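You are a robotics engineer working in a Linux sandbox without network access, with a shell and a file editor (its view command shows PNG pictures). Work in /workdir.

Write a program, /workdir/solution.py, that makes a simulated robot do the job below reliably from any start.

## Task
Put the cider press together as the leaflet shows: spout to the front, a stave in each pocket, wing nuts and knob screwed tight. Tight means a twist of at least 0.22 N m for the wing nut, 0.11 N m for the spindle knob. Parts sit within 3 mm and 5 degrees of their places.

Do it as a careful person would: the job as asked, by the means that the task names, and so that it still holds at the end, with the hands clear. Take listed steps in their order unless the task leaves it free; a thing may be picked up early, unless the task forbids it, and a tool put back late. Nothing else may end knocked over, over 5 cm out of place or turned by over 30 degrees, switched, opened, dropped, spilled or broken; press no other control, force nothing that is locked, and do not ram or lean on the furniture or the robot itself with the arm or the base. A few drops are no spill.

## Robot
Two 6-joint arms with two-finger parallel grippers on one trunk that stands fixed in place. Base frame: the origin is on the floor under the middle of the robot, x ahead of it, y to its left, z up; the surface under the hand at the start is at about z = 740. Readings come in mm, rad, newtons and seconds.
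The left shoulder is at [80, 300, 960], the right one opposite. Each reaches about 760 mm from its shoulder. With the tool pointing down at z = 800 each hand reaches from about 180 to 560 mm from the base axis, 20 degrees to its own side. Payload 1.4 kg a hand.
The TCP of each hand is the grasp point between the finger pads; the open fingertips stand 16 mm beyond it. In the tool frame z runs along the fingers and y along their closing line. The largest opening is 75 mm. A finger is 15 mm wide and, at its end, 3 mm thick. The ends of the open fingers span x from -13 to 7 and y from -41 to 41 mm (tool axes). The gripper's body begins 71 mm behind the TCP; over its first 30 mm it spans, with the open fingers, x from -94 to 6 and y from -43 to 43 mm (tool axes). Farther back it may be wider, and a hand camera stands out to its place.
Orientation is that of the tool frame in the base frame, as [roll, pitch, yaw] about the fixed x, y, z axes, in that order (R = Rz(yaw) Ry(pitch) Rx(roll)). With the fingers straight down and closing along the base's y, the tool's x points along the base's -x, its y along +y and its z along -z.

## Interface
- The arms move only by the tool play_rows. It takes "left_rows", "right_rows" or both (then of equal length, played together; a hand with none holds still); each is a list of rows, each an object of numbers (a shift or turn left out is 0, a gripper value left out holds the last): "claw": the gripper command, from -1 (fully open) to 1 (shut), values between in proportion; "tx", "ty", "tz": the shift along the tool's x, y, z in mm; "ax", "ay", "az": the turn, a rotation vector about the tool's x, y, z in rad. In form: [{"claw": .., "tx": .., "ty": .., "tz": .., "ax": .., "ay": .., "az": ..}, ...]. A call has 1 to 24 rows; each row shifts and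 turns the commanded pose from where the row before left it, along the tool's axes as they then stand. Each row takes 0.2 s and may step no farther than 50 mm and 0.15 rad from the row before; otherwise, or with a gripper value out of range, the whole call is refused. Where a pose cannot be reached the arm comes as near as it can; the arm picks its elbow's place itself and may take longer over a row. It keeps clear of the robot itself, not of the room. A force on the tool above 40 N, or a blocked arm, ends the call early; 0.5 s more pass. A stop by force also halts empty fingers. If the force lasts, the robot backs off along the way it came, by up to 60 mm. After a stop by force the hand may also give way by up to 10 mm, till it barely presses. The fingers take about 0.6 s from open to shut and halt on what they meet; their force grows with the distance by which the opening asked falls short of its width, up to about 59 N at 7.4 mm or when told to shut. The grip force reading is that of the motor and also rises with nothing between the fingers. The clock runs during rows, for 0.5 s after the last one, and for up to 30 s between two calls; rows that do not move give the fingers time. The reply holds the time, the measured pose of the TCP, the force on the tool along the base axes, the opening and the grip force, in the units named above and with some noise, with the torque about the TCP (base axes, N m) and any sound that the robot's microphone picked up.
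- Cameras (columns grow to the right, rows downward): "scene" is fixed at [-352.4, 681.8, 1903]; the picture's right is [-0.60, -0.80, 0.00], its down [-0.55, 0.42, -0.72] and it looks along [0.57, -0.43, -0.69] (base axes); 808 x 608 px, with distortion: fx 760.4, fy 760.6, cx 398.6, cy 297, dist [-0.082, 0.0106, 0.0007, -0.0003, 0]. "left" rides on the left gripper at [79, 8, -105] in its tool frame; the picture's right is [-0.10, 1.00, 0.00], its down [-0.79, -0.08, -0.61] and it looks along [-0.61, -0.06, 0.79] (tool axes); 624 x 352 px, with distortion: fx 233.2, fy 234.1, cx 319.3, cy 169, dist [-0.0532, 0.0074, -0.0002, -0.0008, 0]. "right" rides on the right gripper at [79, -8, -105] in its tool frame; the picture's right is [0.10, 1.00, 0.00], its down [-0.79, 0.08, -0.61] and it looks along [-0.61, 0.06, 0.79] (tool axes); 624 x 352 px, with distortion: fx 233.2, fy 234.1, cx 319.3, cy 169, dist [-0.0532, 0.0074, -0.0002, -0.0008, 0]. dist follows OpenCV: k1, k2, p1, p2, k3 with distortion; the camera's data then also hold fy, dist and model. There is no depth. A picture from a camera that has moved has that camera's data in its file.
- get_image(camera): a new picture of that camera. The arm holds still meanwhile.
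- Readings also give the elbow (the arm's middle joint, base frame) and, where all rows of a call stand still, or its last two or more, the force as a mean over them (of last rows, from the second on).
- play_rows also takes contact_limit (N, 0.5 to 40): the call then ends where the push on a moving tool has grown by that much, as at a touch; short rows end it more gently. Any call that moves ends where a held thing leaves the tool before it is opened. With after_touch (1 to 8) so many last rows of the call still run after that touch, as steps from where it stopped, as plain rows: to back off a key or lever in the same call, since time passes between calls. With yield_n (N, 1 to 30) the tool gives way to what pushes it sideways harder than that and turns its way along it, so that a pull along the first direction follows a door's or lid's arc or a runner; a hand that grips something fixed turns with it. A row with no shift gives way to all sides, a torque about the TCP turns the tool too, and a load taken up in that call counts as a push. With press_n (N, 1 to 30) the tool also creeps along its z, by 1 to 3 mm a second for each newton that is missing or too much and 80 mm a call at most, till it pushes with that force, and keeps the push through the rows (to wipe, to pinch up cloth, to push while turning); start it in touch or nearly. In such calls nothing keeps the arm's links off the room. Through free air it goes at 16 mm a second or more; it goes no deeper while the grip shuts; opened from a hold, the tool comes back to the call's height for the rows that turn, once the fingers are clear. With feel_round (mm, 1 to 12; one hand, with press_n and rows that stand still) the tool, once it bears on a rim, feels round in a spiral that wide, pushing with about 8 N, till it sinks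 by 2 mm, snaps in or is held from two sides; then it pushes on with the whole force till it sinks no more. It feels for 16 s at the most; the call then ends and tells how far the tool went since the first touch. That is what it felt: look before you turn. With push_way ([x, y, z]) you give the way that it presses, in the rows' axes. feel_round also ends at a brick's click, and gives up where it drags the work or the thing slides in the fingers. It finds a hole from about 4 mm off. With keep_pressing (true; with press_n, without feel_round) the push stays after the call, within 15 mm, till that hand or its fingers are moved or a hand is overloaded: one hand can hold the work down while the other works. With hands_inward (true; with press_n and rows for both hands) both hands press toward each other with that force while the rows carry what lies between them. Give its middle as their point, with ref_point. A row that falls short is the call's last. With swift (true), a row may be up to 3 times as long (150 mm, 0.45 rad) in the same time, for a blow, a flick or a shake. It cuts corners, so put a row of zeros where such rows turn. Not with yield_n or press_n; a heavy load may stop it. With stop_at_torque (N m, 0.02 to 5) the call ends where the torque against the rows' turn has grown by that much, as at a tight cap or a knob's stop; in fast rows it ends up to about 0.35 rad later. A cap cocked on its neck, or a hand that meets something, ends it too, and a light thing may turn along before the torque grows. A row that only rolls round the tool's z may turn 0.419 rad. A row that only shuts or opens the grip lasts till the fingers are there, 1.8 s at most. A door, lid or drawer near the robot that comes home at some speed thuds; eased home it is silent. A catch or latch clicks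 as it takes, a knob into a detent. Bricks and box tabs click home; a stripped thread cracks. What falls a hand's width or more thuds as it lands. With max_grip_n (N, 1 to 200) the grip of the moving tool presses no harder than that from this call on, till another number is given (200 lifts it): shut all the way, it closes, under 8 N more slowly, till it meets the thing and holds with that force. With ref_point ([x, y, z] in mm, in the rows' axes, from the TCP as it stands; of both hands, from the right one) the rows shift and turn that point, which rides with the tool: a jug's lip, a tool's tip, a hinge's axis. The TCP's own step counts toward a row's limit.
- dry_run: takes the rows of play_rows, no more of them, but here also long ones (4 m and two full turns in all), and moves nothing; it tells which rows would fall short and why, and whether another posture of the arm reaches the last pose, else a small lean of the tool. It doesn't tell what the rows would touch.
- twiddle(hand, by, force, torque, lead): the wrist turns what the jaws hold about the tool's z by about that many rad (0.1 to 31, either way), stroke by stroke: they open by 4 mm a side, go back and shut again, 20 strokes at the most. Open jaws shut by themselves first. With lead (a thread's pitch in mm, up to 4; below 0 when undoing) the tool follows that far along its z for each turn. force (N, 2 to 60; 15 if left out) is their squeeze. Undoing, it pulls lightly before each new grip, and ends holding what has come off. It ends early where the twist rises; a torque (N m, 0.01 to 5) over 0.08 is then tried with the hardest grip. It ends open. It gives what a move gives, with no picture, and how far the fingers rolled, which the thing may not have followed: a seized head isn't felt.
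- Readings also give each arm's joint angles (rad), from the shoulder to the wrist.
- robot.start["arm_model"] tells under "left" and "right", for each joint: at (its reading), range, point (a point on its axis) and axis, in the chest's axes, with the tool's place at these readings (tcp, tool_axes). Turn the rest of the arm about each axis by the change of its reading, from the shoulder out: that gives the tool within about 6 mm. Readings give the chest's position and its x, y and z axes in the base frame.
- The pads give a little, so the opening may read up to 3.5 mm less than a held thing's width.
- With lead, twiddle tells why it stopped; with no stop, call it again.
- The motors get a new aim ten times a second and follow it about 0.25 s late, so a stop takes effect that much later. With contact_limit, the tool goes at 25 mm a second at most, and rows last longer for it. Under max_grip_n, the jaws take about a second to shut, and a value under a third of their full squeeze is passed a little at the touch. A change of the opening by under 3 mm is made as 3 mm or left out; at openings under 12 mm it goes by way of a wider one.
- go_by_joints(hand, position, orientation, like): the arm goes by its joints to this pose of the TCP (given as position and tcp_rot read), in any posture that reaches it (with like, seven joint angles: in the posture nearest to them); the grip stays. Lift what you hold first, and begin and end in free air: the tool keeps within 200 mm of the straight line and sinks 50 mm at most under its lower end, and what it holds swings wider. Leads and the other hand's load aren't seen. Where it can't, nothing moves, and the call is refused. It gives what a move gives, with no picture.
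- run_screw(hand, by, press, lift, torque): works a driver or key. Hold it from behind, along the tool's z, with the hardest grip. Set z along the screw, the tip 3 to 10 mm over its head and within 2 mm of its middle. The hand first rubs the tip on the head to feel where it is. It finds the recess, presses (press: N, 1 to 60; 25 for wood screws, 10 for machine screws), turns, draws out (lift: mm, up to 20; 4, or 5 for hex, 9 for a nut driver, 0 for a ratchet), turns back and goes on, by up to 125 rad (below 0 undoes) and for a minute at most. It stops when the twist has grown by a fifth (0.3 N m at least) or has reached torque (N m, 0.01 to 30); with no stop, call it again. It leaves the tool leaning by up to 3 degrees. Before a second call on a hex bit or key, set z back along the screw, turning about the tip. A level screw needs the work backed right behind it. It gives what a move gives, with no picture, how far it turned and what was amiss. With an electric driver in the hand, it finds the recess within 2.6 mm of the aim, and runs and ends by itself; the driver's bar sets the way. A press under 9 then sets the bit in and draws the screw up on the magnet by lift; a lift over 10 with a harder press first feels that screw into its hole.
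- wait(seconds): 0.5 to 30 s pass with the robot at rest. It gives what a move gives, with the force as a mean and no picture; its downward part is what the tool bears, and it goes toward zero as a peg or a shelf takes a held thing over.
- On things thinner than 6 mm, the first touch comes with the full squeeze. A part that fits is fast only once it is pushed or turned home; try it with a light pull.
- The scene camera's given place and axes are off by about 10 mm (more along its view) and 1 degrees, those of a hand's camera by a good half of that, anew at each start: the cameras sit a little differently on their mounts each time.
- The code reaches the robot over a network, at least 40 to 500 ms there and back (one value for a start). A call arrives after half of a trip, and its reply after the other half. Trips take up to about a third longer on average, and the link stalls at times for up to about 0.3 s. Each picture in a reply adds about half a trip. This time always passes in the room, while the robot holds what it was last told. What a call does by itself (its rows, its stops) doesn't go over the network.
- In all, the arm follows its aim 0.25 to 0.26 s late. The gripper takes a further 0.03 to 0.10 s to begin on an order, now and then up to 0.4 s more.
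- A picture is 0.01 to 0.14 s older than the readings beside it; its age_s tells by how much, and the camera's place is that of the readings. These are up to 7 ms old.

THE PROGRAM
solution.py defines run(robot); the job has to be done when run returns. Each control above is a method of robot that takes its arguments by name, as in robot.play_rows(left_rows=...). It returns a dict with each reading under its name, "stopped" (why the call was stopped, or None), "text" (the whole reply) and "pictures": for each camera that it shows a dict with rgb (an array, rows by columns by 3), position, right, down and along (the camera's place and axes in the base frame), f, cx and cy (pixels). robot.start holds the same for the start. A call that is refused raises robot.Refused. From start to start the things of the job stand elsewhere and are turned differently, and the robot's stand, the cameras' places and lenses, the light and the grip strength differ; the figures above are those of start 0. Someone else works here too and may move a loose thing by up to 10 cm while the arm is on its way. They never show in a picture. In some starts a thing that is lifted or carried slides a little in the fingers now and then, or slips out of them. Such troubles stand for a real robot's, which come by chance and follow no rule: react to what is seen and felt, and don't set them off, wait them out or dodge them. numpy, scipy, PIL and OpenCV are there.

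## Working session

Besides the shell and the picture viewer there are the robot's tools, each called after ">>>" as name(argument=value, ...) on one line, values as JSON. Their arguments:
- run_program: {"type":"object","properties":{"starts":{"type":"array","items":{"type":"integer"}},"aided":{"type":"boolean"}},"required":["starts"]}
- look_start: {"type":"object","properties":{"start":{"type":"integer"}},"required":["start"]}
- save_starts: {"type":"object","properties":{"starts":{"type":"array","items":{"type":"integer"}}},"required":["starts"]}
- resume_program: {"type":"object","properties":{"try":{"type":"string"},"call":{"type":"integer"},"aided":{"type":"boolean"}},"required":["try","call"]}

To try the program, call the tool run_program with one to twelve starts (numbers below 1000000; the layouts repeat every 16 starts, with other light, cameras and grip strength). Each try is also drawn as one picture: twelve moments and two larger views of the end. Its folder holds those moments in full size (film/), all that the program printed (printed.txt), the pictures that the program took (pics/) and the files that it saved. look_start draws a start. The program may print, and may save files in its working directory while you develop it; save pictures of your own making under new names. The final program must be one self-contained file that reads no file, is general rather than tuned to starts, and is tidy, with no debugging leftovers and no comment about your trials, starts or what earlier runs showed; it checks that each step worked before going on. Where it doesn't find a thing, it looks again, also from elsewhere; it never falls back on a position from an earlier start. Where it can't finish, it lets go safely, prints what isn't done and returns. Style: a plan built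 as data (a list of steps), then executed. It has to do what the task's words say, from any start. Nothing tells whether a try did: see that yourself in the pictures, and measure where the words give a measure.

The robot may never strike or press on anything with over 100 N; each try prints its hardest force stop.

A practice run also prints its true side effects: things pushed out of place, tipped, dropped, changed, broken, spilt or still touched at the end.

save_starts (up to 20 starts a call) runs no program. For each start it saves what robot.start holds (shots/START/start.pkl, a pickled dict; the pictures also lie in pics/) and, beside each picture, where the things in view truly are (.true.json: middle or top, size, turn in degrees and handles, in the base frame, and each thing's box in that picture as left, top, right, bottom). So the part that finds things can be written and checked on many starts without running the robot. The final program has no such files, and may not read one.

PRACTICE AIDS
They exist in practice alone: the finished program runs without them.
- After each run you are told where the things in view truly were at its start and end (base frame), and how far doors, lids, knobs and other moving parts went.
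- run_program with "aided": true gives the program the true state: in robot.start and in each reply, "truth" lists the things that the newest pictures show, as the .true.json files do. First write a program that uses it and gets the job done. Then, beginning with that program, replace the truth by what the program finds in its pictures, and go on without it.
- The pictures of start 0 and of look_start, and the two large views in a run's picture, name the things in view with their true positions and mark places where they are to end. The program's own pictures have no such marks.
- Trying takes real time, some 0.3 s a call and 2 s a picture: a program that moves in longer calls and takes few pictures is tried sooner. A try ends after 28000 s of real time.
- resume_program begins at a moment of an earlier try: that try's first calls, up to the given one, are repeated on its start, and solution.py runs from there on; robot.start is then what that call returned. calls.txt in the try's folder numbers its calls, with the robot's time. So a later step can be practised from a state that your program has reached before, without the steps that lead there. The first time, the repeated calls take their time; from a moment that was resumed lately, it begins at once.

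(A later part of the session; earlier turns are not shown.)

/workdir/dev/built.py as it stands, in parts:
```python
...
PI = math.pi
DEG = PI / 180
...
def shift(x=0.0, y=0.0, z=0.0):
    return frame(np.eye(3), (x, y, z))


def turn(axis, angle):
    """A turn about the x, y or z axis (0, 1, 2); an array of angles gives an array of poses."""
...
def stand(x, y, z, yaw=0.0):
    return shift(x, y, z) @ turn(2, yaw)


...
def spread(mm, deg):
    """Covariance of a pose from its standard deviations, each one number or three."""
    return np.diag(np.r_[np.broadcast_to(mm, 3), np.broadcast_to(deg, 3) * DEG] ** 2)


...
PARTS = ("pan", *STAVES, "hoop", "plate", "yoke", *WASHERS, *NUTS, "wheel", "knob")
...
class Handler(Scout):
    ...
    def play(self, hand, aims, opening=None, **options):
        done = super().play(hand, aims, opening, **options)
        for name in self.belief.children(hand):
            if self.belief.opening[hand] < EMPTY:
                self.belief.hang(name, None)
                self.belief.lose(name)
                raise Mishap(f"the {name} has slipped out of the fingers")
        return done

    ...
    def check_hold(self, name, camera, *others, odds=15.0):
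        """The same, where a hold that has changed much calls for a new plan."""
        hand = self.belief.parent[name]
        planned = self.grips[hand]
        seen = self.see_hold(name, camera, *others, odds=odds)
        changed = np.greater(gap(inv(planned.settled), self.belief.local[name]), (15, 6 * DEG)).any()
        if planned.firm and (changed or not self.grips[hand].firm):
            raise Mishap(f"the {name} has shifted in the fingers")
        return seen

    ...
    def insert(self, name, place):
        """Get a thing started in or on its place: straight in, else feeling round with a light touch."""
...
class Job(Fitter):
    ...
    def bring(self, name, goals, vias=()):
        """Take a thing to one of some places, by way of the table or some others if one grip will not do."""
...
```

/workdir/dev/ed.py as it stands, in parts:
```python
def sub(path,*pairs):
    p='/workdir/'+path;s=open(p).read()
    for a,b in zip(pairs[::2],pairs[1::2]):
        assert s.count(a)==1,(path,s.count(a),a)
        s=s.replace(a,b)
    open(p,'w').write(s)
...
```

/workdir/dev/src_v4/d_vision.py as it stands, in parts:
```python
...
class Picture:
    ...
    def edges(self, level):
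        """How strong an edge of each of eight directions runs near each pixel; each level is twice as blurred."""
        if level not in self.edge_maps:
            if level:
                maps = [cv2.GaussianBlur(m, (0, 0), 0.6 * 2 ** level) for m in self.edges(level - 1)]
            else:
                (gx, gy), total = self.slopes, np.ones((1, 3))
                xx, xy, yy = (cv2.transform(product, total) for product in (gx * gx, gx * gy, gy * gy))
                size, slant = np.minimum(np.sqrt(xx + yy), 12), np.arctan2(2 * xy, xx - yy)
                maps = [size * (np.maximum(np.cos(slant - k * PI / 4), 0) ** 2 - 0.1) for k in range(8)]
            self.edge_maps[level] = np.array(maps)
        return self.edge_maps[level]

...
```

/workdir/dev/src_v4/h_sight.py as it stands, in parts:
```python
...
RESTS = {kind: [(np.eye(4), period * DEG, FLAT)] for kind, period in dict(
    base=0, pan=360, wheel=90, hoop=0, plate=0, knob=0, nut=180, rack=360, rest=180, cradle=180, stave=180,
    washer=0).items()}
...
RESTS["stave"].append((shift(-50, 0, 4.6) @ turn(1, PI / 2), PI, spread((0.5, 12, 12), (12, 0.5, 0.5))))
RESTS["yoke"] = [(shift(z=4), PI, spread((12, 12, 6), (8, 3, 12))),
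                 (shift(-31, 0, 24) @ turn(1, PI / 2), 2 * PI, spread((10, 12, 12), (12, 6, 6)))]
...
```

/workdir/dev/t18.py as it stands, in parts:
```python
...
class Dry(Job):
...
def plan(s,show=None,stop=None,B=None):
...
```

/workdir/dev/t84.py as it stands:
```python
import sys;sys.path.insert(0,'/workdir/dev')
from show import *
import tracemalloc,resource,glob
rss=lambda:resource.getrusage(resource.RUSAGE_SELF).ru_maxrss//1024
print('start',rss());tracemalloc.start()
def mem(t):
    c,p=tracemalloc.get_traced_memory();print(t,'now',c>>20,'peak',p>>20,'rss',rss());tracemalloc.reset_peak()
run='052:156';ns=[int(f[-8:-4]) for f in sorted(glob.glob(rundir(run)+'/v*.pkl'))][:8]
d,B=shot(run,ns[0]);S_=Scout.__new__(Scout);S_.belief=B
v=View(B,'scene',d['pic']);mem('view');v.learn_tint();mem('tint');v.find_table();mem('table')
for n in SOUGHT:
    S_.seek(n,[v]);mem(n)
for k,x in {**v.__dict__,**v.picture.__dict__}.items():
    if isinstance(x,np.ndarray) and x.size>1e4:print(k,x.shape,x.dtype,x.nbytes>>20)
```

```bash
cd /workdir; python - <<'E'
import sys;sys.path.insert(0,'/workdir/dev')
from ed import *
sub('src/d_vision.py','maps = [cv2.GaussianBlur(m, (0, 0), 0.6 * 2 ** level) for m in self.edges(level - 1)]','maps = [cv2.GaussianBlur(np.float32(m), (0, 0), 0.6 * 2 ** level) for m in self.edges(level - 1)]','self.edge_maps[level] = np.array(maps)','self.edge_maps[level] = np.array(maps, np.float16)')
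E
python dev/build.py; OMP_NUM_THREADS=1 python dev/t84.py | sed -n '5p;17p'; for f in runs/0[345]*/log.txt; do d=$(dirname $f | cut -d/ -f2); n=$(grep -c CHECKPOINT $f); echo "$d ck$n $(grep -E 'MISHAP.*(slipped|shifted)' $f | sed -E 's/\|[0-9]+s MISHAP the/ /; s/has slipped out of the fingers/OUT/; s/has shifted in the fingers/sh/' | tr '\n' ';' | cut -c1-150)"; done | grep -E "OUT|sh;|ck(19|20)"; cat src/e_parts.py
```

```text
leaflet now 70 peak 96 rss 197
knob now 72 peak 99 rss 207
038_start18 ck20 
038_start24 ck20 
040_start101 ck17 79  pan OUT;99  pan OUT;513  plate OUT;
040_start102 ck20 389  yoke sh;
040_start103 ck17 68  pan sh;145  stave 4 sh;366  hoop OUT;414  plate OUT;1205  nut 2 OUT;1257  nut 2 OUT;
040_start107 ck17 483  nut 2 OUT;972  nut 1 OUT;1223  nut 1 OUT;
040_start110 ck20 43  pan OUT;
040_start111 ck20 
040_start99 ck20 
043_start103 ck0 682  nut 2 OUT;
045_start114 ck20 359  hoop OUT;
045_start117 ck20 502  yoke OUT;
045_start119 ck14 65  pan sh;451  washer 1 sh;461  washer 1 sh;469  washer 1 sh;475  washer 1 sh;485  washer 1 sh;503  washer 1 sh;524  washer 1 sh;538  washer 1 sh;548
045_start121 ck20 
045_start126 ck20 499  nut 2 OUT;
051_start133 ck19 
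051_start141 ck20 
051_start143 ck20 670  nut 2 sh;
051_start144 ck20 
051_start145 ck20 
052_start148 ck20 289  stave 7 sh;
052_start149 ck20 
052_start150 ck20 
052_start151 ck20 
052_start152 ck20 
052_start154 ck20 571  nut 1 OUT;
052_start156 ck20 
# ---------------------------------------------------------------- the parts

POST_Y, POST_TOP, BASE_TOP, YOKE_TOP, SPINDLE_TOP = 102.0, 215.7, 24.8, 43.6, 102.4
POCKET_ANGLES = degrees(0, 320, 40)
# How far the table top reaches, in x and y, round the base that is screwed to it.
TABLE_ROUND_BASE = np.array([(-210, 490), (-695, 695)])


def base_shape():
    pieces, marks, solids = [block((-79.4, 79.4), (-127.2, 127.2), (0, 24.4), "oak")], [], []
    for side in (-1, 1):
        pieces.append(lathe([(7.9, 24.4), (7.9, 173.7), (5.9, 175.7), (4.8, 175.7), (4.8, POST_TOP)], "steel",
                            shift(0, side * POST_Y), 20))
        marks += [mark for x in (-64.1, 64.1) for mark in circle(4.5, shift(x, side * 111.5, 24.4), 10)]
        solids += [ring(0, 8, 24, 176, side * POST_Y), ring(0, 5, 176, 216, side * POST_Y)]
    return Shape(pieces, marks, solids + [box((-80, 80), (-128, 128), (0, BASE_TOP))])


def pan_shape():
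    """The spout points toward -x."""
    pieces = [tube(76.95, 79.95, 0, 23.3, "red", n=54, notch=8 / 77), prism(polygon(24, 77.5), 0.5, 3.2, "red"),
              prism(polygon(9, 50.3), 3.2, 21, "red"), block((-103.8, -77), (-11, 11), (0, 3.2), "red")]
    near, far = apply(turn(2, -20 * DEG), [(50.3, 16.45, 0), (61.3, 16.45, 0)])[:, :2]
    for angle in POCKET_ANGLES:
        pieces.append(block((61.5, 64.75), (-10.85, 10.85), (3.2, 21), "red", turn(2, angle)))
        pieces.append(prism([near, far, far * (1, -1), near * (1, -1)], 3.2, 21, "red", turn(2, angle + 20 * DEG)))
    pieces += [block((-16.9, 16.9), (77, 117.9), (11.7, 21), "red", turn(2, angle)) for angle in (0, PI)]
    pieces += [block((-103.8, -78), ys, (0, 14.8), "red") for ys in ((8, 11), (-11, -8))]
    marks = circle(9, shift(0, POST_Y, 21)) + circle(9, shift(0, -POST_Y, 21))
    return Shape(pieces, marks, [ring(77, 80, 0, 24), ring(0, 80, 0, 4), ring(0, 65, 0, 21),
                                 box((-17, 17), (80, 118), (12, 21)), box((-17, 17), (-118, -80), (12, 21)),
                                 box((-104, -80), (-11, 11), (0, 15))])


def yoke_shape():
    pieces = [block((-16.8, 16.8), (-122, 122), (18.1, 43.6), "oak"), prism(polygon(6, 13.4, PI / 6), 43.6, 52, "brass"),
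              lathe([(7.2, 0), (7.2, 77), (11, 77), (11, 79.5), (3.7, 79.5), (3.7, SPINDLE_TOP)], "steel", n=16),
              block((-4.8, 4.8), (-4.8, 4.8), (79.5, 93.2), "steel")]
    marks = [mark for y in (-POST_Y, POST_Y) for z in (18.1, 43.6) for mark in circle(5.5, shift(0, y, z), 14)]
    return Shape(pieces, marks, [box((-17, 17), (-122, 122), (18, 44)), ring(0, 14.5, 44, 52), ring(0, 7.2, 0, 77),
                                 ring(0, 11, 77, 79.5), ring(0, 5, 79, SPINDLE_TOP)])


def wheel_shape():
    pieces = [lathe([(48 + 5.75 * math.cos(a), 5.5 + 5.75 * math.sin(a)) for a in degrees(0, 330, 30)], "green",
                    n=40, hollow=True), tube(5.5 * 2 ** 0.5, 11.85 * 2 ** 0.5, 0, 13, "green", turn(2, PI / 4), 4)]
    pieces += [block((11.85, 48), (-3.5, 3.5), (2.2, 8.5), "green", turn(2, a)) for a in degrees(0, 270, 90)]
    return Shape(pieces, (), [ring(42.5, 53.5, 0, 11), box((-12, 12), (-12, 12), (0, 13)),
                              box((-45, 45), (-3.5, 3.5), (2, 8.5)), box((-3.5, 3.5), (-45, 45), (2, 8.5))])


def nut_shape():
    wing = [(7.5, 0), (22.6, 12.8), (22, 21), (15, 21.8), (7.5, 9.4)]
    pieces = [prism(wing, -1.8, 1.8, "brass", turn(2, angle) @ turn(0, PI / 2)) for angle in (0, PI)]
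    return Shape(pieces + [tube(5.25, 9.4, 0, 10, "brass", n=20)], (),
                 [ring(0, 9.4, 0, 10), box((9, 22.6), (-1.8, 1.8), (4, 22)), box((-22.6, -9), (-1.8, 1.8), (4, 22))])


def leaflet_shape():
    board = block((0, 3), (-205, 205), (0, 296), "paper", turn(1, 30 * DEG))
    steps = [box((0.577 * z, 185), (-207, 207), (z, z + 32)) for z in range(0, 256, 32)]
    return Shape([board, block((3, 185), (-205, 205), (0, 2), "paper")], (), steps)


SHAPES = {
    "base": base_shape(), "pan": pan_shape(), "yoke": yoke_shape(), "wheel": wheel_shape(), "nut": nut_shape(),
    "stave": Shape([block((-4.6, 4.6), (-15.6, 15.6), (0, 99.8), "oak")], (), [box((-5, 5), (-16, 16), (0, 100))]),
    "hoop": Shape([lathe([(64, 0), (67, 0), (67, 20.4), (53.3, 20.4), (53.3, 17.4), (64, 17.4)], "steel", n=54,
                         hollow=True)], (), [ring(64, 67, 0, 20.4), ring(53.3, 67, 17.4, 20.4)]),
    "plate": Shape([lathe([(47, 0), (47, 15.4), (14.8, 15.4), (14.8, 99.3)], "oak", n=36)],
                   circle(10.7, shift(0, 0, 99.3)), [ring(0, 47, 0, 16), ring(0, 15, 0, 100)]),
    "washer": Shape([tube(5.5, 12.5, 0, 1.9, "steel", n=24)], (), [ring(0, 12.5, 0, 2)]),
    "knob": Shape([lathe([(13, 0)] + [(13 * math.cos(a), 13 + 9.5 * math.sin(a)) for a in degrees(0, 84, 14)],
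                         "black", n=20)], (), [ring(0, 13, 0, 22.5)]),
    "rack": boxes("pine", ((-59.7, 59.7), (-84.8, 84.8), (0, 25.5))),
    "rest": boxes("pine", ((-17.8, 17.8), (-50, 50), (0, 5.4)), ((-15.9, 15.9), (22.2, 29.8), (5.4, 13.6)),
                  ((-15.9, 15.9), (-29.8, -22.2), (5.4, 13.6))),
    "cradle": boxes("pine", ((-23.8, 23.8), (-50.3, 50.3), (0, 5.4)), ((-23.8, 23.8), (50.3, 69.9), (0, 27.3)),
                    ((-23.8, 23.8), (-69.9, -50.3), (0, 27.3))),
    "leaflet": leaflet_shape()}

WEIGHTS = dict(pan=5.3, stave=0.22, hoop=2.8, plate=1.2, yoke=3.7, washer=0.06, nut=0.35, wheel=2.6, knob=0.15)
STAVES = tuple(f"stave {k + 1}" for k in range(9))
WASHERS, NUTS = ("washer 1", "washer 2"), ("nut 1", "nut 2")
PARTS = ("pan", *STAVES, "hoop", "plate", "yoke", *WASHERS, *NUTS, "wheel", "knob")
# What the rack and the washers' rest hold, and where.
CONTENTS = {
    "rack": dict(zip(STAVES, [stand(-33, y, 6, PI / 2) for y in range(-68, 69, 34)]
                     + [stand(33, y, 6, PI / 2) for y in range(-51, 52, 34)])),
    "rest": dict(zip(WASHERS, (shift(0, -26, 14), shift(0, 26, 14))))}


def kind_of(name):
    return name.split()[0]


def shape_of(name):
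    return SHAPES[kind_of(name)]
```

```bash
cd /workdir; export OMP_NUM_THREADS=1; ulimit -v 2500000; (ONLY="nut" timeout 560 python dev/t18.py 144 145 114 99 132 133 102 135 > /tmp/d1.txt 2>&1 &) ; ONLY="nut" timeout 560 python dev/t18.py 8 121 10 107 12 141 126 143; sleep 60; cat /tmp/d1.txt; cat src/k_paths.py
```

```text
8:  nu:lw45t25c3 nu:rw45t4c5/90~r145 <h lt55c5>~l160 <h lt55c5> 11s
121:  nu:rw45t35c3 nu:lw45t35c3~l140 <h lt55c5>~r140 <h lt55c5> 8s
10:  nu:lw45t20c3 nu:rw45t20c3~r160 <h rt55c5>~l175 <h rt55c5> 16s
107:  nu:rw45t20c5 nu:lw45t0c7/93~l155 <h rt55c5>~r155 <h rt55c5> 15s
12:  nu:lw45t25c2 nu:lw45t26c5/70~r145 <h lt55c5>~l155 <h lt55c5> 11s
141:  nu:lw45t5c5/85 nu:rw10t4c23/33> nu:rw45t30c8/93~r140 <h lt55c5>~l150 <h lt55c5> 17s
126:  nu:lw45t20c3 nu:lw45t9c5/85~l150 <h lt55c5>~l170 <h lt55c5> 14s
143:  nu:rw45t25c2 nu:rw45t5c6/90~l155 <h rt55c5>~r155 <h rt55c5> 14s
144:  nu:lw19t20c5 nu:rw19t20c6~r155 <h rt55c5>~l170 <h rt55c5> 16s
145:  nu:rw19t20c5 nu:lw45t8c5/90~l155 <h lt55c5>~r170 <h lt55c5> 15s
114:  nu:lw45t30c2 nu:lw45t9c5/85~r155 <h lt55c5>~l150 <h lt55c5> 10s
99:  nu:lw45t2c5/90 nu:lw45t13c5/75~r155 <h lt55c5>~l160 <h lt55c5> 16s
132:  nu:rw45t30c2 nu:rw45t7c8/95~l140 <h lt55c5>~r150 <h lt55c5> 10s
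133:  nu:lw45t40c3 nu:rw45t15c8/106~r115 <h lt55c5>~l135 <h lt55c5> 5s
102:  nu:lw19t20c5 nu:rw45t33c5/60~r145 <h lt55c5>~l165 <h lt55c5> 12s
# ---------------------------------------------------------------- planning paths and views

REST = {hand: np.array([12 * SIDE[hand], -22, 100, 70, 0, 0]) * DEG for hand in HANDS}
PATH_ROOM = 18.0


def held_points(belief, hand):
    held = [apply(belief.local[name], shape_of(name).cloud(10)) for name in belief.children(hand)]
    return held[0] if held else None


def joint_line(hand, start, end, step):
    """Joint angles from one posture to another, so close that no piece of the hand moves farther than the step."""
    ends = apply(links(hand, np.linspace(start, end, 7))[-1], np.array([(0, 0, 60.0), (150, 0, -100), (-150, 0, -100)]))
    count = np.linalg.norm(np.diff(ends, axis=0), axis=2).max() * 6 / step
    return np.linspace(start, end, max(math.ceil(count), 1) + 1)


def find_path(belief, hand, goal, opening, other_arm=True):
    """Postures (as read) through which the arm gets to a goal posture with room to spare, or None."""
    room, held, start = Room(belief, hand, (), other_arm), held_points(belief, hand), belief.joints[hand]

    def tools_at(joints):
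        return belief.links_at(hand, joints)[-1] @ belief.local[hand]

    ends = tools_at(np.array([start, goal]))
    tight = room.clearance(ends, opening, held)
    if tight[1] < -1.5:
        return None

    def pinch(joints):
        """For each posture: 0 with ample room, up to 1 with the least that will do, and beyond that infinity."""
        tools = tools_at(joints)
        away = np.linalg.norm(tools[:, None, :3, 3] - ends[:, :3, 3], axis=2)
        ample = np.minimum((np.minimum(tight, 6) - 2 + 0.2 * away).min(1), PATH_ROOM)
        least = np.minimum((np.minimum(tight, 4) - 2.1 + 0.02 * away).min(1), 6)
        part = np.maximum(ample - room.clearance(tools, opening, held), 0) / (ample - least)
        return np.where(part > 1, np.inf, part)

    nodes = [REST[hand]]
    for joints, tool in zip((start, goal), ends):
        near = [moved(tool, far * way) for far in (45, 100, 170) for way in (UP, way_out(tool), -tool[:3, 2])]
        near += [moved(tool, (45 * math.cos(a), 45 * math.sin(a), 15)) for a in degrees(0, 300, 60)]
        near = belief.joints_to_read(hand, np.array(near)) + joints - belief.joints_to_read(hand, tool)
        tucked = [np.r_[q[0], REST[hand][1:4] * part + q[1:4] * (1 - part), q[4:]]
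                  for q in (joints, near[3]) for part in (0.35, 0.7, 1)]
        nodes += [*near, *tucked]
    random = np.random.default_rng(0)
    for extra in (0, 60):
        pool = np.array(nodes)
        pool = np.r_[pool, pool[random.integers(len(pool), size=extra)] + random.normal(0, 0.25, (extra, 6))]
        pool = pool[joint_room(pool) > 0.02]
        pool = np.r_[[start, goal], pool[pinch(pool) <= 1]]
        lengths = np.linalg.norm((pool[:, None] - pool) * (1, 1, 0.8, 0.5, 0.4, 0.25), axis=2) + 0.05
        checked = set()
        for attempt in range(400):
            far, before = dijkstra(lengths, False, 0, True)
            if np.isinf(far[1]):
                break
            chain = [1]
            while chain[-1]:
                chain.append(before[chain[-1]])
            for a, b in zip(chain, chain[1:]):
                if (a, b) not in checked:
                    checked |= {(a, b), (b, a)}
                    worst = pinch(joint_line(hand, pool[a], pool[b], 12))
                    lengths[a, b] = lengths[b, a] = lengths[a, b] * (1 + 10 * worst.mean()) + 3 * worst.max() ** 2
                    if worst.max() > (attempt > 300):
                        break
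            else:
                return pool[chain[::-1]]
    return None


def view_worth(camera, points, blockers, unlike, steep):
    """How well a camera sees the points: from near, from the side or steeply, and not as another camera does."""
    seen = apply(inv(camera), points)
    shown = (np.abs(seen[:, :2]) < seen[:, 2:] * (1.1, 0.65)).all(1)
    for shape, pose in blockers:
        back = inv(pose)
        shown[shown] = ~shape.hides(apply(back, camera[:3, 3]), apply(back, points[shown]))
    sight = points.mean(0) - camera[:3, 3]
    askew = 1.0 if unlike is None else 0.35 + length(np.cross(unit(sight * (1, 1, 0)), unit(unlike * (1, 1, 0))))
    slope = min(-unit(sight)[2], 0.85) ** 3 if steep else 0.6 + length(unit(sight)[:2])
    return shown.mean() * 200 / length(sight) * askew * slope


def find_views(belief, hand, points, unlike=None, keep_off=(), steep=False):
    """Postures from which a hand's camera sees some points, the best first; None stands for staying put."""
    middle, mount = points.mean(0), belief.local[hand + " camera"]
    room = Room(belief, hand, (), True, keep_off)
    tools = []
    for heading, tilt, far, aside in itertools.product(degrees(-120, 120, 20), degrees(-30, 75, 15), (190, 250, 330),
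                                                       (-0.5, 0, 0.5)):
        tool = tool_pose((0, 0, 0), heading, tilt)
        tools.append(moved(tool, middle - apply(tool @ mount, far * unit(np.array([aside, -0.33, 1])))))
    tools = np.array(tools)
    tools = tools[joint_room(belief.joints_to_read(hand, tools)) > 0.1]
    hopes = np.array([view_worth(tool @ mount, middle[None], (), unlike, steep) for tool in tools])
    tools = tools[np.argsort(-hopes * np.random.default_rng(0).uniform(0.6, 1, len(hopes)))[:260]]
    tools = np.r_[[belief.pose(hand)], tools]
    clear = room.clearance(tools, FULL_OPENING) > PATH_ROOM + 4
    blockers = [(shape_of(name), belief.pose(name)) for name in belief.things()
                if length(belief.pose(name)[:3, 3] - middle) < shape_of(name).radius + 200]
    blockers += arm_shapes(belief.arm(OTHER[hand])[0], belief.opening[OTHER[hand]])
    rated = []
    for k in np.flatnonzero(clear)[:45]:
        own = gripper_shape(round(FULL_OPENING), 2.0), tools[k]
        worth = view_worth(tools[k] @ mount, points, [*blockers, own], unlike, steep)
        rated.append((worth * (1 if k else 1.25), belief.joints_to_read(hand, tools[k]) if k else None))
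    return [joints for worth, joints in sorted(rated, key=lambda item: -item[0]) if worth > 0]
```

```bash
cd /workdir; python - <<'E'
import sys;sys.path.insert(0,'/workdir/dev')
from ed import *
sub('src/h_sight.py','RESTS["yoke"] = [','RESTS["plate"].append((shift(-30, 0, 49.4) @ turn(1, 111 * DEG), 2 * PI, spread((4.5, 12, 11), (12, 1, 4))))\nRESTS["yoke"] = [')
E
python dev/build.py; cat > dev/t85.py <<'E'
import sys;sys.path.insert(0,'dev')
from t18 import *
for s in (144,102):
  for yaw in (0,90,180,270):
    B,n,goals=plan(s,['none'],11);J=Dry(B);J.seated=[x for x in PARTS if B.parent[x] in('base','pan')]
    B.local['plate']=stand(*B.local['plate'][:3,3],yaw*DEG)@RESTS['plate'][1][0]
    try:J.bring('plate',goals)
    except Mishap as e:J.out+=str(e)
    print(s,yaw,J.out,flush=True)
E
export OMP_NUM_THREADS=1; timeout 500 python dev/t85.py; timeout 100 python dev/t84.py | sed -n '10p;17p'
```

```text
144 0 no grip takes the plate to its place
144 90  pl:lw30t36c10/83
144 180 no grip takes the plate to its place
144 270  pl:lw30t36c5/75
102 0 no grip takes the plate to its place
102 90 no grip takes the plate to its place
102 180 no grip takes the plate to its place
102 270  pl:lw30t36c5/75
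plate now 71 peak 83 rss 198
knob now 72 peak 99 rss 208
```

```bash
cd /workdir; ls; cat solution.py; wc -l src/*.py; ls runs | tail -12; df -h /workdir | tail -1
```

```text
dev
pics
runs
shots
solution.py
src
start0
view
import sys;sys.path.insert(0,'/workdir/dev')
from harness import *
def run(robot): whole(robot)
   215 src/a_geom.py
    38 src/a_hue.py
   140 src/b_mesh.py
    86 src/c_hand.py
   208 src/d_vision.py
    98 src/e_parts.py
   226 src/f_belief.py
    14 src/g_paint.py
   305 src/h_sight.py
   160 src/i_grips.py
   212 src/j_plan.py
   111 src/k_paths.py
   149 src/l_arms.py
    53 src/m_steps.py
   171 src/n_look.py
   273 src/o_handle.py
    99 src/p_screw.py
   261 src/q_job.py
  2819 total
051_start140
051_start141
051_start143
051_start144
051_start145
052_start148
052_start149
052_start150
052_start151
052_start152
052_start154
052_start156
/dev/vda        252G   12G   70G  15% /
```

```bash
cd /workdir; cat dev/build.py; cat src/a_geom.py src/a_hue.py src/b_mesh.py src/c_hand.py
```

```text
import glob,sys
def build(out='/workdir/dev/built.py'):
    parts=[open(f).read().strip('\n') for f in sorted(glob.glob('/workdir/src/*.py'))]
    open(out,'w').write('\n\n\n'.join(parts)+'\n')
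if __name__=='__main__': build(*sys.argv[1:])
"""Put the cider press together with two soft arms.

The arms are not where their readings say, so one Kalman filter holds the arms' errors, the cameras'
mounts and the pose of every part, and each picture updates it by fitting the parts' edges.  Grasps and
paths are searched for reach and clearance, and every step is checked before the next one begins.
Lengths are in mm, angles in rad.
"""
import collections
import functools
import itertools
import math

import cv2
import numpy as np
from scipy.sparse.csgraph import dijkstra
from scipy.spatial.transform import Rotation

# ---------------------------------------------------------------- poses

PI = math.pi
DEG = PI / 180
TABLE = 740.0
UP = np.array([0, 0, 1.0])
HANDS = ("left", "right")
SIDE = {"left": 1, "right": -1}
OTHER = {"left": "right", "right": "left"}


def frame(rot, pos):
    out = np.eye(4)
    out[:3, :3], out[:3, 3] = rot, pos
    return out


def shift(x=0.0, y=0.0, z=0.0):
    return frame(np.eye(3), (x, y, z))


def turn(axis, angle):
    """A turn about the x, y or z axis (0, 1, 2); an array of angles gives an array of poses."""
    out, i, j = np.zeros(np.shape(angle) + (4, 4)), (axis + 1) % 3, (axis + 2) % 3
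    out[..., axis, axis] = out[..., 3, 3] = 1
    out[..., i, i] = out[..., j, j] = np.cos(angle)
    out[..., j, i] = np.sin(angle)
    out[..., i, j] = -out[..., j, i]
    return out


def stand(x, y, z, yaw=0.0):
    return shift(x, y, z) @ turn(2, yaw)


def moved(poses, by):
    """Poses shifted along the base's axes."""
    out = np.array(poses)
    out[..., :3, 3] += by
    return out


def inv(pose):
    return frame(pose[:3, :3].T, -pose[:3, :3].T @ pose[:3, 3])


def apply(pose, points):
    """Points carried by a pose, or by each of an array of poses."""
    if pose.ndim > 2:
        return points @ pose[..., :3, :3].swapaxes(-1, -2) + pose[..., None, :3, 3]
    return np.asarray(points, float) @ pose[:3, :3].T + pose[:3, 3]


def step_of(six):
    """The pose that a shift and a rotation vector make."""
    return frame(cv2.Rodrigues(np.array(six[3:], float))[0], six[:3])


def six_of(pose):
    return np.r_[pose[:3, 3], Rotation.from_matrix(pose[:3, :3]).as_rotvec()]


def adjoint(pose):
    (x, y, z), rot, out = pose[:3, 3], pose[:3, :3], np.zeros((6, 6))
    out[:3, :3] = out[3:, 3:] = rot
    out[:3, 3:] = np.array([[0, -z, y], [z, 0, -x], [-y, x, 0]]) @ rot
    return out


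def blend(a, b, part):
    """The pose that part of the way from a to b."""
    return a @ step_of(six_of(inv(a) @ b) * part)


def gap(a, b):
    """Distance and angle between two poses."""
    six = six_of(inv(a) @ b)
    return length(six[:3]), length(six[3:])


def line(a, b, far, angle):
    """Poses after a on the straight way to b, no farther apart than that."""
    count = max(math.ceil(max(np.divide(gap(a, b), (far, angle)))), 1)
    return np.array([blend(a, b, (k + 1) / count) for k in range(count)])


def length(vector):
    return float(np.linalg.norm(vector))


def unit(vectors):
    return vectors / np.maximum(np.linalg.norm(vectors, axis=-1, keepdims=True), 1e-9)


def wrap(angle, period=2 * PI):
    return (angle + period / 2) % period - period / 2


def yaw_of(pose):
    return math.atan2(pose[1, 0] - pose[0, 1], pose[0, 0] + pose[1, 1])


def unturned(pose):
    return pose @ turn(2, -yaw_of(pose))


def lean_of(pose):
    return math.acos(min(1.0, max(-1.0, pose[2, 2])))


def degrees(first, last, step):
    return np.arange(first, last + step / 2, step) * DEG


def spread(mm, deg):
    """Covariance of a pose from its standard deviations, each one number or three."""
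    return np.diag(np.r_[np.broadcast_to(mm, 3), np.broadcast_to(deg, 3) * DEG] ** 2)


def tool_pose(point, heading=0.0, tilt=0.0):
    """The tool at a point, its closing line level, its fingers tilted from straight down toward the heading."""
    return stand(*point, heading) @ turn(1, PI - tilt)


# ---------------------------------------------------------------- the arms

JOINT_LOW = np.array([-2.58, -1.536, 0.035, -1.536, -1.536, -2.059])
JOINT_HIGH = np.array([2.58, 2.059, 3.054, 1.536, 1.536, 2.059])
JOINT_AXES = (2, 1, 1, 1, 0, 2)
JOINT_STEPS = (shift(), shift(20), shift(0, 0, 264), shift(-60, 0, 245), shift(0, 0, 74.05), shift())
WRIST_TO_TCP = np.array([44, 0, 166.3])
FOREARM, FOREARM_BEND = math.hypot(60, 245), math.atan2(60, 245)
# The elbow's angle at which the arm is as good as straight.
STRAIGHT = 0.37


def shoulder(hand):
    return np.array([60.0, 300.0 * SIDE[hand], 960.0])


def tool_read(reply, hand):
    return frame(Rotation.from_euler("xyz", reply[hand + "_tcp_rot"]).as_matrix(), reply[hand + "_position"])


def links(hand, joints):
    """The frames of the six links and of the tool."""
    pose, out = shift(*shoulder(hand)), []
    for k, (axis, step) in enumerate(zip(JOINT_AXES, JOINT_STEPS)):
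        pose = pose @ step @ turn(axis, joints[..., k])
        out.append(pose)
    return out + [pose @ shift(*WRIST_TO_TCP)]


def joints_for(hand, poses):
    """The joint angles that put the tool at a pose, or at each of many; too far off, the elbow comes out straight."""
    x, y, z = np.moveaxis(poses[..., :3, 3] - poses[..., :3, :3] @ WRIST_TO_TCP - shoulder(hand), -1, 0)
    swing = np.arctan2(y, x)
    rot = turn(2, -swing) @ poses
    pitch = (np.arctan2(rot[..., 0, 2], rot[..., 2, 2]) + 0.5) % (2 * PI) - 0.5
    out, up = np.hypot(x, y) - 20 - 74.05 * np.sin(pitch), z - 74.05 * np.cos(pitch)
    bend = np.arccos(np.clip((out * out + up * up - 264 ** 2 - FOREARM ** 2) / (2 * 264 * FOREARM), -1, 1))
    lift = np.arctan2(out, up) - np.arctan2(FOREARM * np.sin(bend), 264 + FOREARM * np.cos(bend))
    elbow = bend + FOREARM_BEND
    return np.stack([swing, lift, elbow, pitch - lift - elbow, np.arcsin(np.clip(-rot[..., 1, 2], -1, 1)),
                     np.arctan2(rot[..., 1, 0], rot[..., 1, 1])], -1)


def joint_room(joints):
    """How far the joints are from their ends and the elbow from straight."""
    return np.minimum(np.minimum(joints - JOINT_LOW, JOINT_HIGH - joints).min(-1), 0.45 * (joints[..., 2] - STRAIGHT))


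def wrist_lever(hand, joints, point):
    """The lever with which a weight at a point bends the wrist."""
    swing, lift, elbow = np.moveaxis(joints[..., :3], -1, 0)
    x, y, _ = point - shoulder(hand)
    wrist = 20 + 264 * np.sin(lift) + FOREARM * np.sin(lift + elbow - FOREARM_BEND)
    return np.abs(x * np.cos(swing) + y * np.sin(swing) - wrist)


def lengthwise(joints):
    """The part of a shift (3 by 3) that an arm cannot take up because it is nearly straight."""
    bend = joints[2] - FOREARM_BEND
    along = (turn(2, joints[0]) @ turn(1, joints[1] + bend / 2))[:3, 2]
    return np.outer(along, along) / (1 + (bend / 0.17) ** 2)


def joint_twists(frames):
    """The twist, in the base frame, that each joint gives the tool (6 by 6)."""
    axes = np.array([f[:3, axis] for f, axis in zip(frames, JOINT_AXES)])
    return np.c_[np.cross([f[:3, 3] for f in frames[:6]], axes), axes].T


def joint_torques(frames, point, force):
    """The torques (N m) that a force at a point of the tool's frame puts on the joints."""
    point = frames[-1][..., :3, :3] @ point + frames[-1][..., :3, 3]
    return np.stack([(np.cross(point - f[..., :3, 3], force) * f[..., :3, axis]).sum(-1)
                     for f, axis in zip(frames, JOINT_AXES)], -1) / 1000
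# ---------------------------------------------------------------- colours

# Each stuff's tints beside those of the table top: their mean, their scatter and their correlations.
COLOURS = {
    "table": ((-0.0, -0.0, 0.0), (0.01, 0.012, 0.11), (-0.06, -0.21, 0.21)),
    "paper": ((-0.023, 0.094, 0.226), (0.027, 0.027, 0.178), (-0.69, -0.52, 0.63)),
    "red": ((0.88, 0.043, -1.296), (0.224, 0.043, 0.509), (-0.18, -0.76, 0.24)),
    "green": ((-0.3, -0.121, -0.729), (0.071, 0.035, 0.166), (0.51, 0.11, 0.42)),
    "oak": ((0.245, -0.292, -0.451), (0.045, 0.064, 0.25), (-0.78, -0.52, 0.53)),
    "pine": ((0.126, -0.189, -0.335), (0.03, 0.044, 0.278), (-0.77, -0.54, 0.37)),
    "brass": ((0.162, -0.518, -0.469), (0.057, 0.217, 0.254), (-0.86, -0.66, 0.57)),
    "steel": ((-0.034, 0.083, -0.143), (0.028, 0.048, 0.246), (-0.82, -0.61, 0.78)),
    "black": ((-0.015, 0.065, -1.141), (0.026, 0.063, 0.241), (-0.7, -0.21, 0.14))}
STUFFS = tuple(COLOURS)
# Each stuff's hue and its scatter near an edge; the last entry, for mere marks, lets any hue pass.
HUES = (np.array([mean[:2] for mean, _, _ in COLOURS.values()] + [(0, 0)]),
        np.array([dict(red=0.16, brass=0.16, steel=0.35, black=0.2).get(name, 0.08) for name in STUFFS] + [np.inf]))
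ALIKE = {"oak": ("pine", 0.4), "pine": ("oak", 0.4), "steel": ("paper", 0.7), "paper": ("steel", 0.7),
         "brass": ("pine", 0.3), "black": ("steel", 0.3)}


def tints(rgb):
    """Red and blue against green, and brightness, as logarithms."""
    logs = np.log(np.asarray(rgb, np.float32) + 8)
    return np.stack([logs[..., 0] - logs[..., 1], logs[..., 2] - logs[..., 1], logs[..., 1]], -1)


def stuff_chances(tint):
    """For each stuff, how likely each pixel shows it."""
    like = {}
    for name, (mean, scatter, (a, b, c)) in COLOURS.items():
        root = np.linalg.cholesky(np.array([[1, a, b], [a, 1, c], [b, c, 1]]) * np.outer(scatter, scatter))
        white = np.linalg.inv(root)
        far = cv2.transform(cv2.transform(tint, np.c_[white, -white @ mean]) ** 2, np.ones((1, 3)))
        like[name] = (1 + far / 4) ** -3.5 / float(np.linalg.det(root))
    total = sum(like.values())
    return np.array([(like[name] + (like[ALIKE[name][0]] * ALIKE[name][1] if name in ALIKE else 0)) / total
                     for name in STUFFS])
# ---------------------------------------------------------------- meshes


def prism(outline, low, high, stuff, pose=None):
    """A convex outline, counter-clockwise, drawn up from low to high."""
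    n = len(outline)
    points = np.array([(x, y, z) for z in (low, high) for x, y in outline], float)
    faces = [list(range(n))[::-1], list(range(n, 2 * n))]
    faces += [[i, (i + 1) % n, n + (i + 1) % n, n + i] for i in range(n)]
    return (points if pose is None else apply(pose, points)), faces, stuff


def block(xs, ys, zs, stuff, pose=None):
    return prism([(xs[0], ys[0]), (xs[1], ys[0]), (xs[1], ys[1]), (xs[0], ys[1])], *zs, stuff, pose)


def lathe(profile, stuff, pose=None, n=32, hollow=False, notch=0.0):
    """A profile of (radius, z), from the foot up the outside, spun about z.

    A hollow one's profile is a closed loop; a notch leaves twice that angle open toward -x.
    """
    angles = np.linspace(-PI + notch, PI - notch, n, endpoint=notch > 0)
    points = np.array([(r * math.cos(a), r * math.sin(a), z) for r, z in profile for a in angles])
    m = len(profile)
    faces = [[k * n + i, k * n + (i + 1) % n, (k + 1) % m * n + (i + 1) % n, (k + 1) % m * n + i]
             for k in range(m if hollow else m - 1) for i in range(n - 1 if notch else n)]
    if not hollow:
        faces += [list(range(n))[::-1], list(range((m - 1) * n, m * n))]
    if notch:
        faces += [[k * n for k in range(m)], [k * n + n - 1 for k in range(m)][::-1]]
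    return (points if pose is None else apply(pose, points)), faces, stuff


def tube(inner, outer, low, high, stuff, pose=None, n=32, notch=0.0):
    return lathe([(inner, low), (outer, low), (outer, high), (inner, high)], stuff, pose, n, True, notch)


def polygon(sides, apothem, yaw=0.0):
    radius = apothem / math.cos(PI / sides)
    return [(radius * math.cos(a), radius * math.sin(a)) for a in yaw + (np.arange(sides) + 0.5) * 2 * PI / sides]


def circle(radius, pose, n=20):
    """The rim of a hole, as pairs of points."""
    rim = apply(pose, [(x, y, 0) for x, y in polygon(n, radius * (1 + math.cos(PI / n)) / 2)])
    return list(zip(rim, np.roll(rim, -1, 0)))


def box(xs, ys, zs):
    """A solid for clearances: its middle, its half sizes and no radius."""
    return np.r_[np.mean([xs, ys, zs], 1), np.ptp([xs, ys, zs], axis=1) / 2, -1]


def ring(inner, outer, low, high, y=0.0):
    """An upright ring as a solid: its middle, its half sizes and its mean radius.  Inner 0 makes it a rod."""
    radius = (inner + outer) / 2 if inner else 0.0
    return np.array([0, y, (low + high) / 2, outer - radius, np.inf, (high - low) / 2, radius])


class Shape:
    """A mesh with its edges, marks drawn on it, and the boxes and rings that stand for it in clearances."""

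    def __init__(self, pieces, marks=(), solids=()):
        self.pieces, self.marks, self.solids = pieces, marks, np.reshape(solids, (-1, 7))
        points, triangles, normals, sides, self.faces, self.stuffs, facing = [], [], [], {}, [], [], []
        made_of = [STUFFS.index(stuff) for own, _, stuff in pieces for _ in own] + [-1] * 2 * len(marks)
        for own, faces, stuff in pieces:
            first = len(points)
            points += list(own)
            for face in faces:
                corners = own[face]
                normal = unit(np.cross(corners, np.roll(corners, -1, 0)).sum(0))
                face = [first + i for i in face]
                for a, b in zip(face, face[1:] + face[:1]):
                    sides.setdefault((min(a, b), max(a, b)), []).append(normal)
                for b, c in zip(face[1:], face[2:]):
                    triangles.append((face[0], b, c))
                    normals.append(normal)
                self.faces.append(np.array(face))
                self.stuffs.append(stuff)
                facing.append(np.r_[corners.mean(0), normal])
        for a, b in marks:
            sides[len(points), len(points) + 1] = [np.zeros(3)] * 2
            points += [a, b]
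        self.points = np.array(points, float)
        self.triangles, self.normals = self.points[np.array(triangles, int).reshape(-1, 3)], np.reshape(normals, (-1, 3))
        self.face_middles, self.face_normals = np.split(np.reshape(facing, (-1, 6)), 2, 1)
        self.edges = np.array(list(sides))
        self.edge_stuffs = np.array(made_of)[self.edges[:, 0]]
        self.edge_normals = np.array([pair[:2] for pair in sides.values()])
        self.creased = (self.edge_normals[:, 0] * self.edge_normals[:, 1]).sum(1) < 0.8
        self.middle = (self.points.min(0) + self.points.max(0)) / 2
        self.radius = np.linalg.norm(self.points - self.middle, axis=1).max()

    @functools.lru_cache(None)
    def cloud(self, spacing=7):
        """Points all over the surface."""
        found = []
        for corners in self.triangles:
            n = math.ceil(np.linalg.norm(corners - np.roll(corners, 1, 0), axis=1).max() / spacing * 2)
            found.append(np.array([(i, j, n - i - j) for i in range(n + 1) for j in range(n + 1 - i)]) @ corners / n)
        found = np.vstack(found)
        found = found[np.argsort(-np.linalg.norm(found - self.middle, axis=1))]
        return found[np.unique(np.floor(found / spacing), axis=0, return_index=True)[1]]

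    def distances(self, points):
        """How far points in the shape's frame are from its solids; negative inside."""
        local = points[:, None] - self.solids[:, :3]
        round_ = self.solids[:, 6] >= 0
        local[:, round_, 0] = np.hypot(local[:, round_, 0], local[:, round_, 1]) - self.solids[round_, 6]
        beyond = np.abs(local) - self.solids[:, 3:6]
        return (np.linalg.norm(np.maximum(beyond, 0), axis=2) + np.minimum(beyond.max(2), 0)).min(1)

    def outline(self, eye):
        """Which edges could show from a point, and the outward direction of those on the silhouette."""
        sight = eye - self.points[self.edges[:, 0]]
        facing = (self.edge_normals * sight[:, None]).sum(2) >= 0
        rim = facing[:, 0] != facing[:, 1]
        shown = np.flatnonzero(rim | (self.creased & facing[:, 0]))
        return shown, self.edge_normals[shown].sum(1) * rim[shown, None]

    def hides(self, eye, points, slack=0.6):
        """Which points lie behind the shape's surface, seen from a point."""
        rays, out = points - eye, np.zeros(len(points), bool)
        far, way = np.linalg.norm(rays, axis=1), self.middle - eye
        rays = rays / far[:, None]
        along = np.clip(rays @ way, 0, far)
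        near = np.flatnonzero(np.linalg.norm(rays * along[:, None] - way, axis=1) < self.radius)
        if len(near) and len(self.triangles):
            corners = self.triangles - eye
            depth = (corners[:, 0] * self.normals).sum(1)
            front = depth < 0
            corners, rays = corners[front], rays[near].astype(np.float32)
            inside = np.ones((len(near), len(corners)), bool)
            for k in range(3):
                inside &= rays @ unit(np.cross(corners[:, k], corners[:, k - 1])).T.astype(np.float32) >= -1e-7
            ray, face = np.nonzero(inside)
            behind = far[near][ray] * (rays[ray] * self.normals[front][face]).sum(1) - depth[front][face]
            out[near[ray[behind < -slack]]] = True
        return out
# ---------------------------------------------------------------- the gripper

# Lines that a hand's camera sees on its own open gripper (the right one; the left one is its mirror image).
GRIPPER_LINES = (
    ((5.9, -40.6, 12.8), (6.5, -44.8, -13.3), (5.5, -61.2, -50.0), (3.8, -62.5, -67.6)),
    ((3.9, -37.8, 15.5), (-7.9, -37.3, 12.9), (-44.6, -39.35, -28.5)),
    ((5.8, 40.6, 12.9), (6.2, 44.8, -12.6), (6.3, 62.4, -54.7), (6.15, 62.45, -62.7), (-33.8, 61.9, -63.0)),
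    ((3.4, 37.85, 15.8), (-7.6, 37.3, 13.3), (-56.2, 40.4, -40.8)),
    ((6.65, -27.1, -64.7), (6.6, -6.5, -64.65)), ((3.05, -2.15, -65.0), (5.65, -2.75, -74.3)),
    ((1.2, -63.0, -69.6), (-37.2, -63.1, -69.5)), ((6.15, 62.45, -62.7), (4.0, 44.4, -61.7)),
    ((-1.1, -0.9, -71.0), (-1.0, 17.5, -71.05)), ((6.4, -23.2, -81.15), (6.35, 22.2, -81.1)),
    ((6.35, -23.2, -77.75), (7.2, 22.4, -78.25)))
FULL_OPENING = 75.0
FINGERTIP = 16.0
# Fingers that close to less than this hold nothing.
EMPTY = 0.6


def gripper_wire(hand):
    wires = [np.array(wire) * (1, -SIDE[hand], 1) for wire in GRIPPER_LINES]
    return Shape([], [pair for wire in wires for pair in zip(wire, wire[1:])])


def camera_mount(hand):
    """Where a hand's camera is meant to sit in the tool's frame."""
    along = unit(np.array([-0.609, -0.0605 * SIDE[hand], 0.791]))
    right = unit(np.cross(along, (0, 0, 1.0)))
    return frame(np.c_[right, np.cross(along, right), along], (79, 7.8 * SIDE[hand], -105))


def slab(sections, stuff):
    """A solid through level rectangles, each given as z, (x from, to), (y from, to)."""
    points = np.array([(xs[i], ys[j], z) for z, xs, ys in sections for i, j in ((0, 0), (1, 0), (1, 1), (0, 1))], float)
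    last = 4 * len(sections) - 4
    faces = [[3, 2, 1, 0], [last, last + 1, last + 2, last + 3]]
    for k, i in itertools.product(range(0, last, 4), range(4)):
        a, b = k + i, k + (i + 1) % 4
        faces += [[a, b, b + 4], [a, b + 4, a + 4]]
    return points, faces, stuff


# A finger from root to tip: z, how far back it reaches in x, and its thickness.  Its front is at x = 6.3.
FINGER = ((-70, -93, 25.5), (-53, -93, 25), (-44, -62, 21), (-13, -31, 7.5), (13, -8, 3), (16, -4, 2.5))


@functools.lru_cache(None)
def gripper_shape(opening, grow=0.0):
    """The fingers, the body and the camera, grown all round by a margin."""
    pieces = [block((-94, 7 + grow), (-44 - grow, 44 + grow), (-101, -62 + grow), "black")]
    for sign in (-1, 1):
        pieces.append(slab([(z + grow * (z > 0), (back - grow, 6.3 + grow),
                             sorted((sign * (opening / 2 - grow), sign * (opening / 2 + thick + grow))))
                            for z, back, thick in FINGER], "black"))
    solids = [box((-94, 7), (-44, 44), (-101, -62))]
    solids += [box((back, 6.3), (-opening / 2 - thick, opening / 2 + thick), (z, below[0]))
               for (z, back, thick), below in zip(FINGER, FINGER[1:])]
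    return Shape(pieces, solids=solids)


def boxes(stuff, *ranges):
    return Shape([block(*r, stuff) for r in ranges], solids=[box(*r) for r in ranges])


GRIPPER_BODY = boxes("black", ((-94, 7), (-44, 44), (-101, -62)))
# The upper arm, the forearm, the wrist and the hand's stem with its camera, by the link that carries each.
LIMBS = {1: boxes("black", ((-36, 36), (-42, 42), (-36, 300))),
         2: boxes("black", ((-92, 36), (-38, 38), (-36, 70)), ((-88, -30), (-30, 30), (70, 275))),
         3: boxes("black", ((-50, 36), (-36, 36), (-32, 106)), ((-97, -50), (-35, 35), (32, 108))),
         5: boxes("black", ((-32, 32), (-32, 32), (20, 66)), ((32, 108), (-14, 14), (44, 66)),
                  ((106, 142), (-24, 24), (40, 76)))}
# The robot's own slab, its mast and the feet of its arms.
TRUNK = boxes("black", ((-100, 172), (-447, 447), (783, 860)), ((-85, 15), (-45, 45), (860, 1500)),
              ((20, 142), (238, 362), (860, 1010)), ((20, 142), (-362, -238), (860, 1010)))


@functools.lru_cache(None)
def finger_points(opening):
    """Points on the outlines and faces of both fingers, dense toward the tips."""
    zs, backs, thicks = np.transpose(FINGER)
    points = []
    for z in (16, 14.5, 13, 10, 7, 3, -2, -7, -13, -20, -28, -36, -44, -53, -62, -70):
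        back, thick = np.interp(z, zs, backs), np.interp(z, zs, thicks)
        front = np.interp(z, (13, 16), (6.3, 4))
        for x in np.linspace(back, front, math.ceil((front - back) / (4 if z > 0 else 10)) + 1):
            points += [(x, sign * (opening / 2 + y), z) for sign in (-1, 1) for y in (0, thick)]
    return np.array(points)
```

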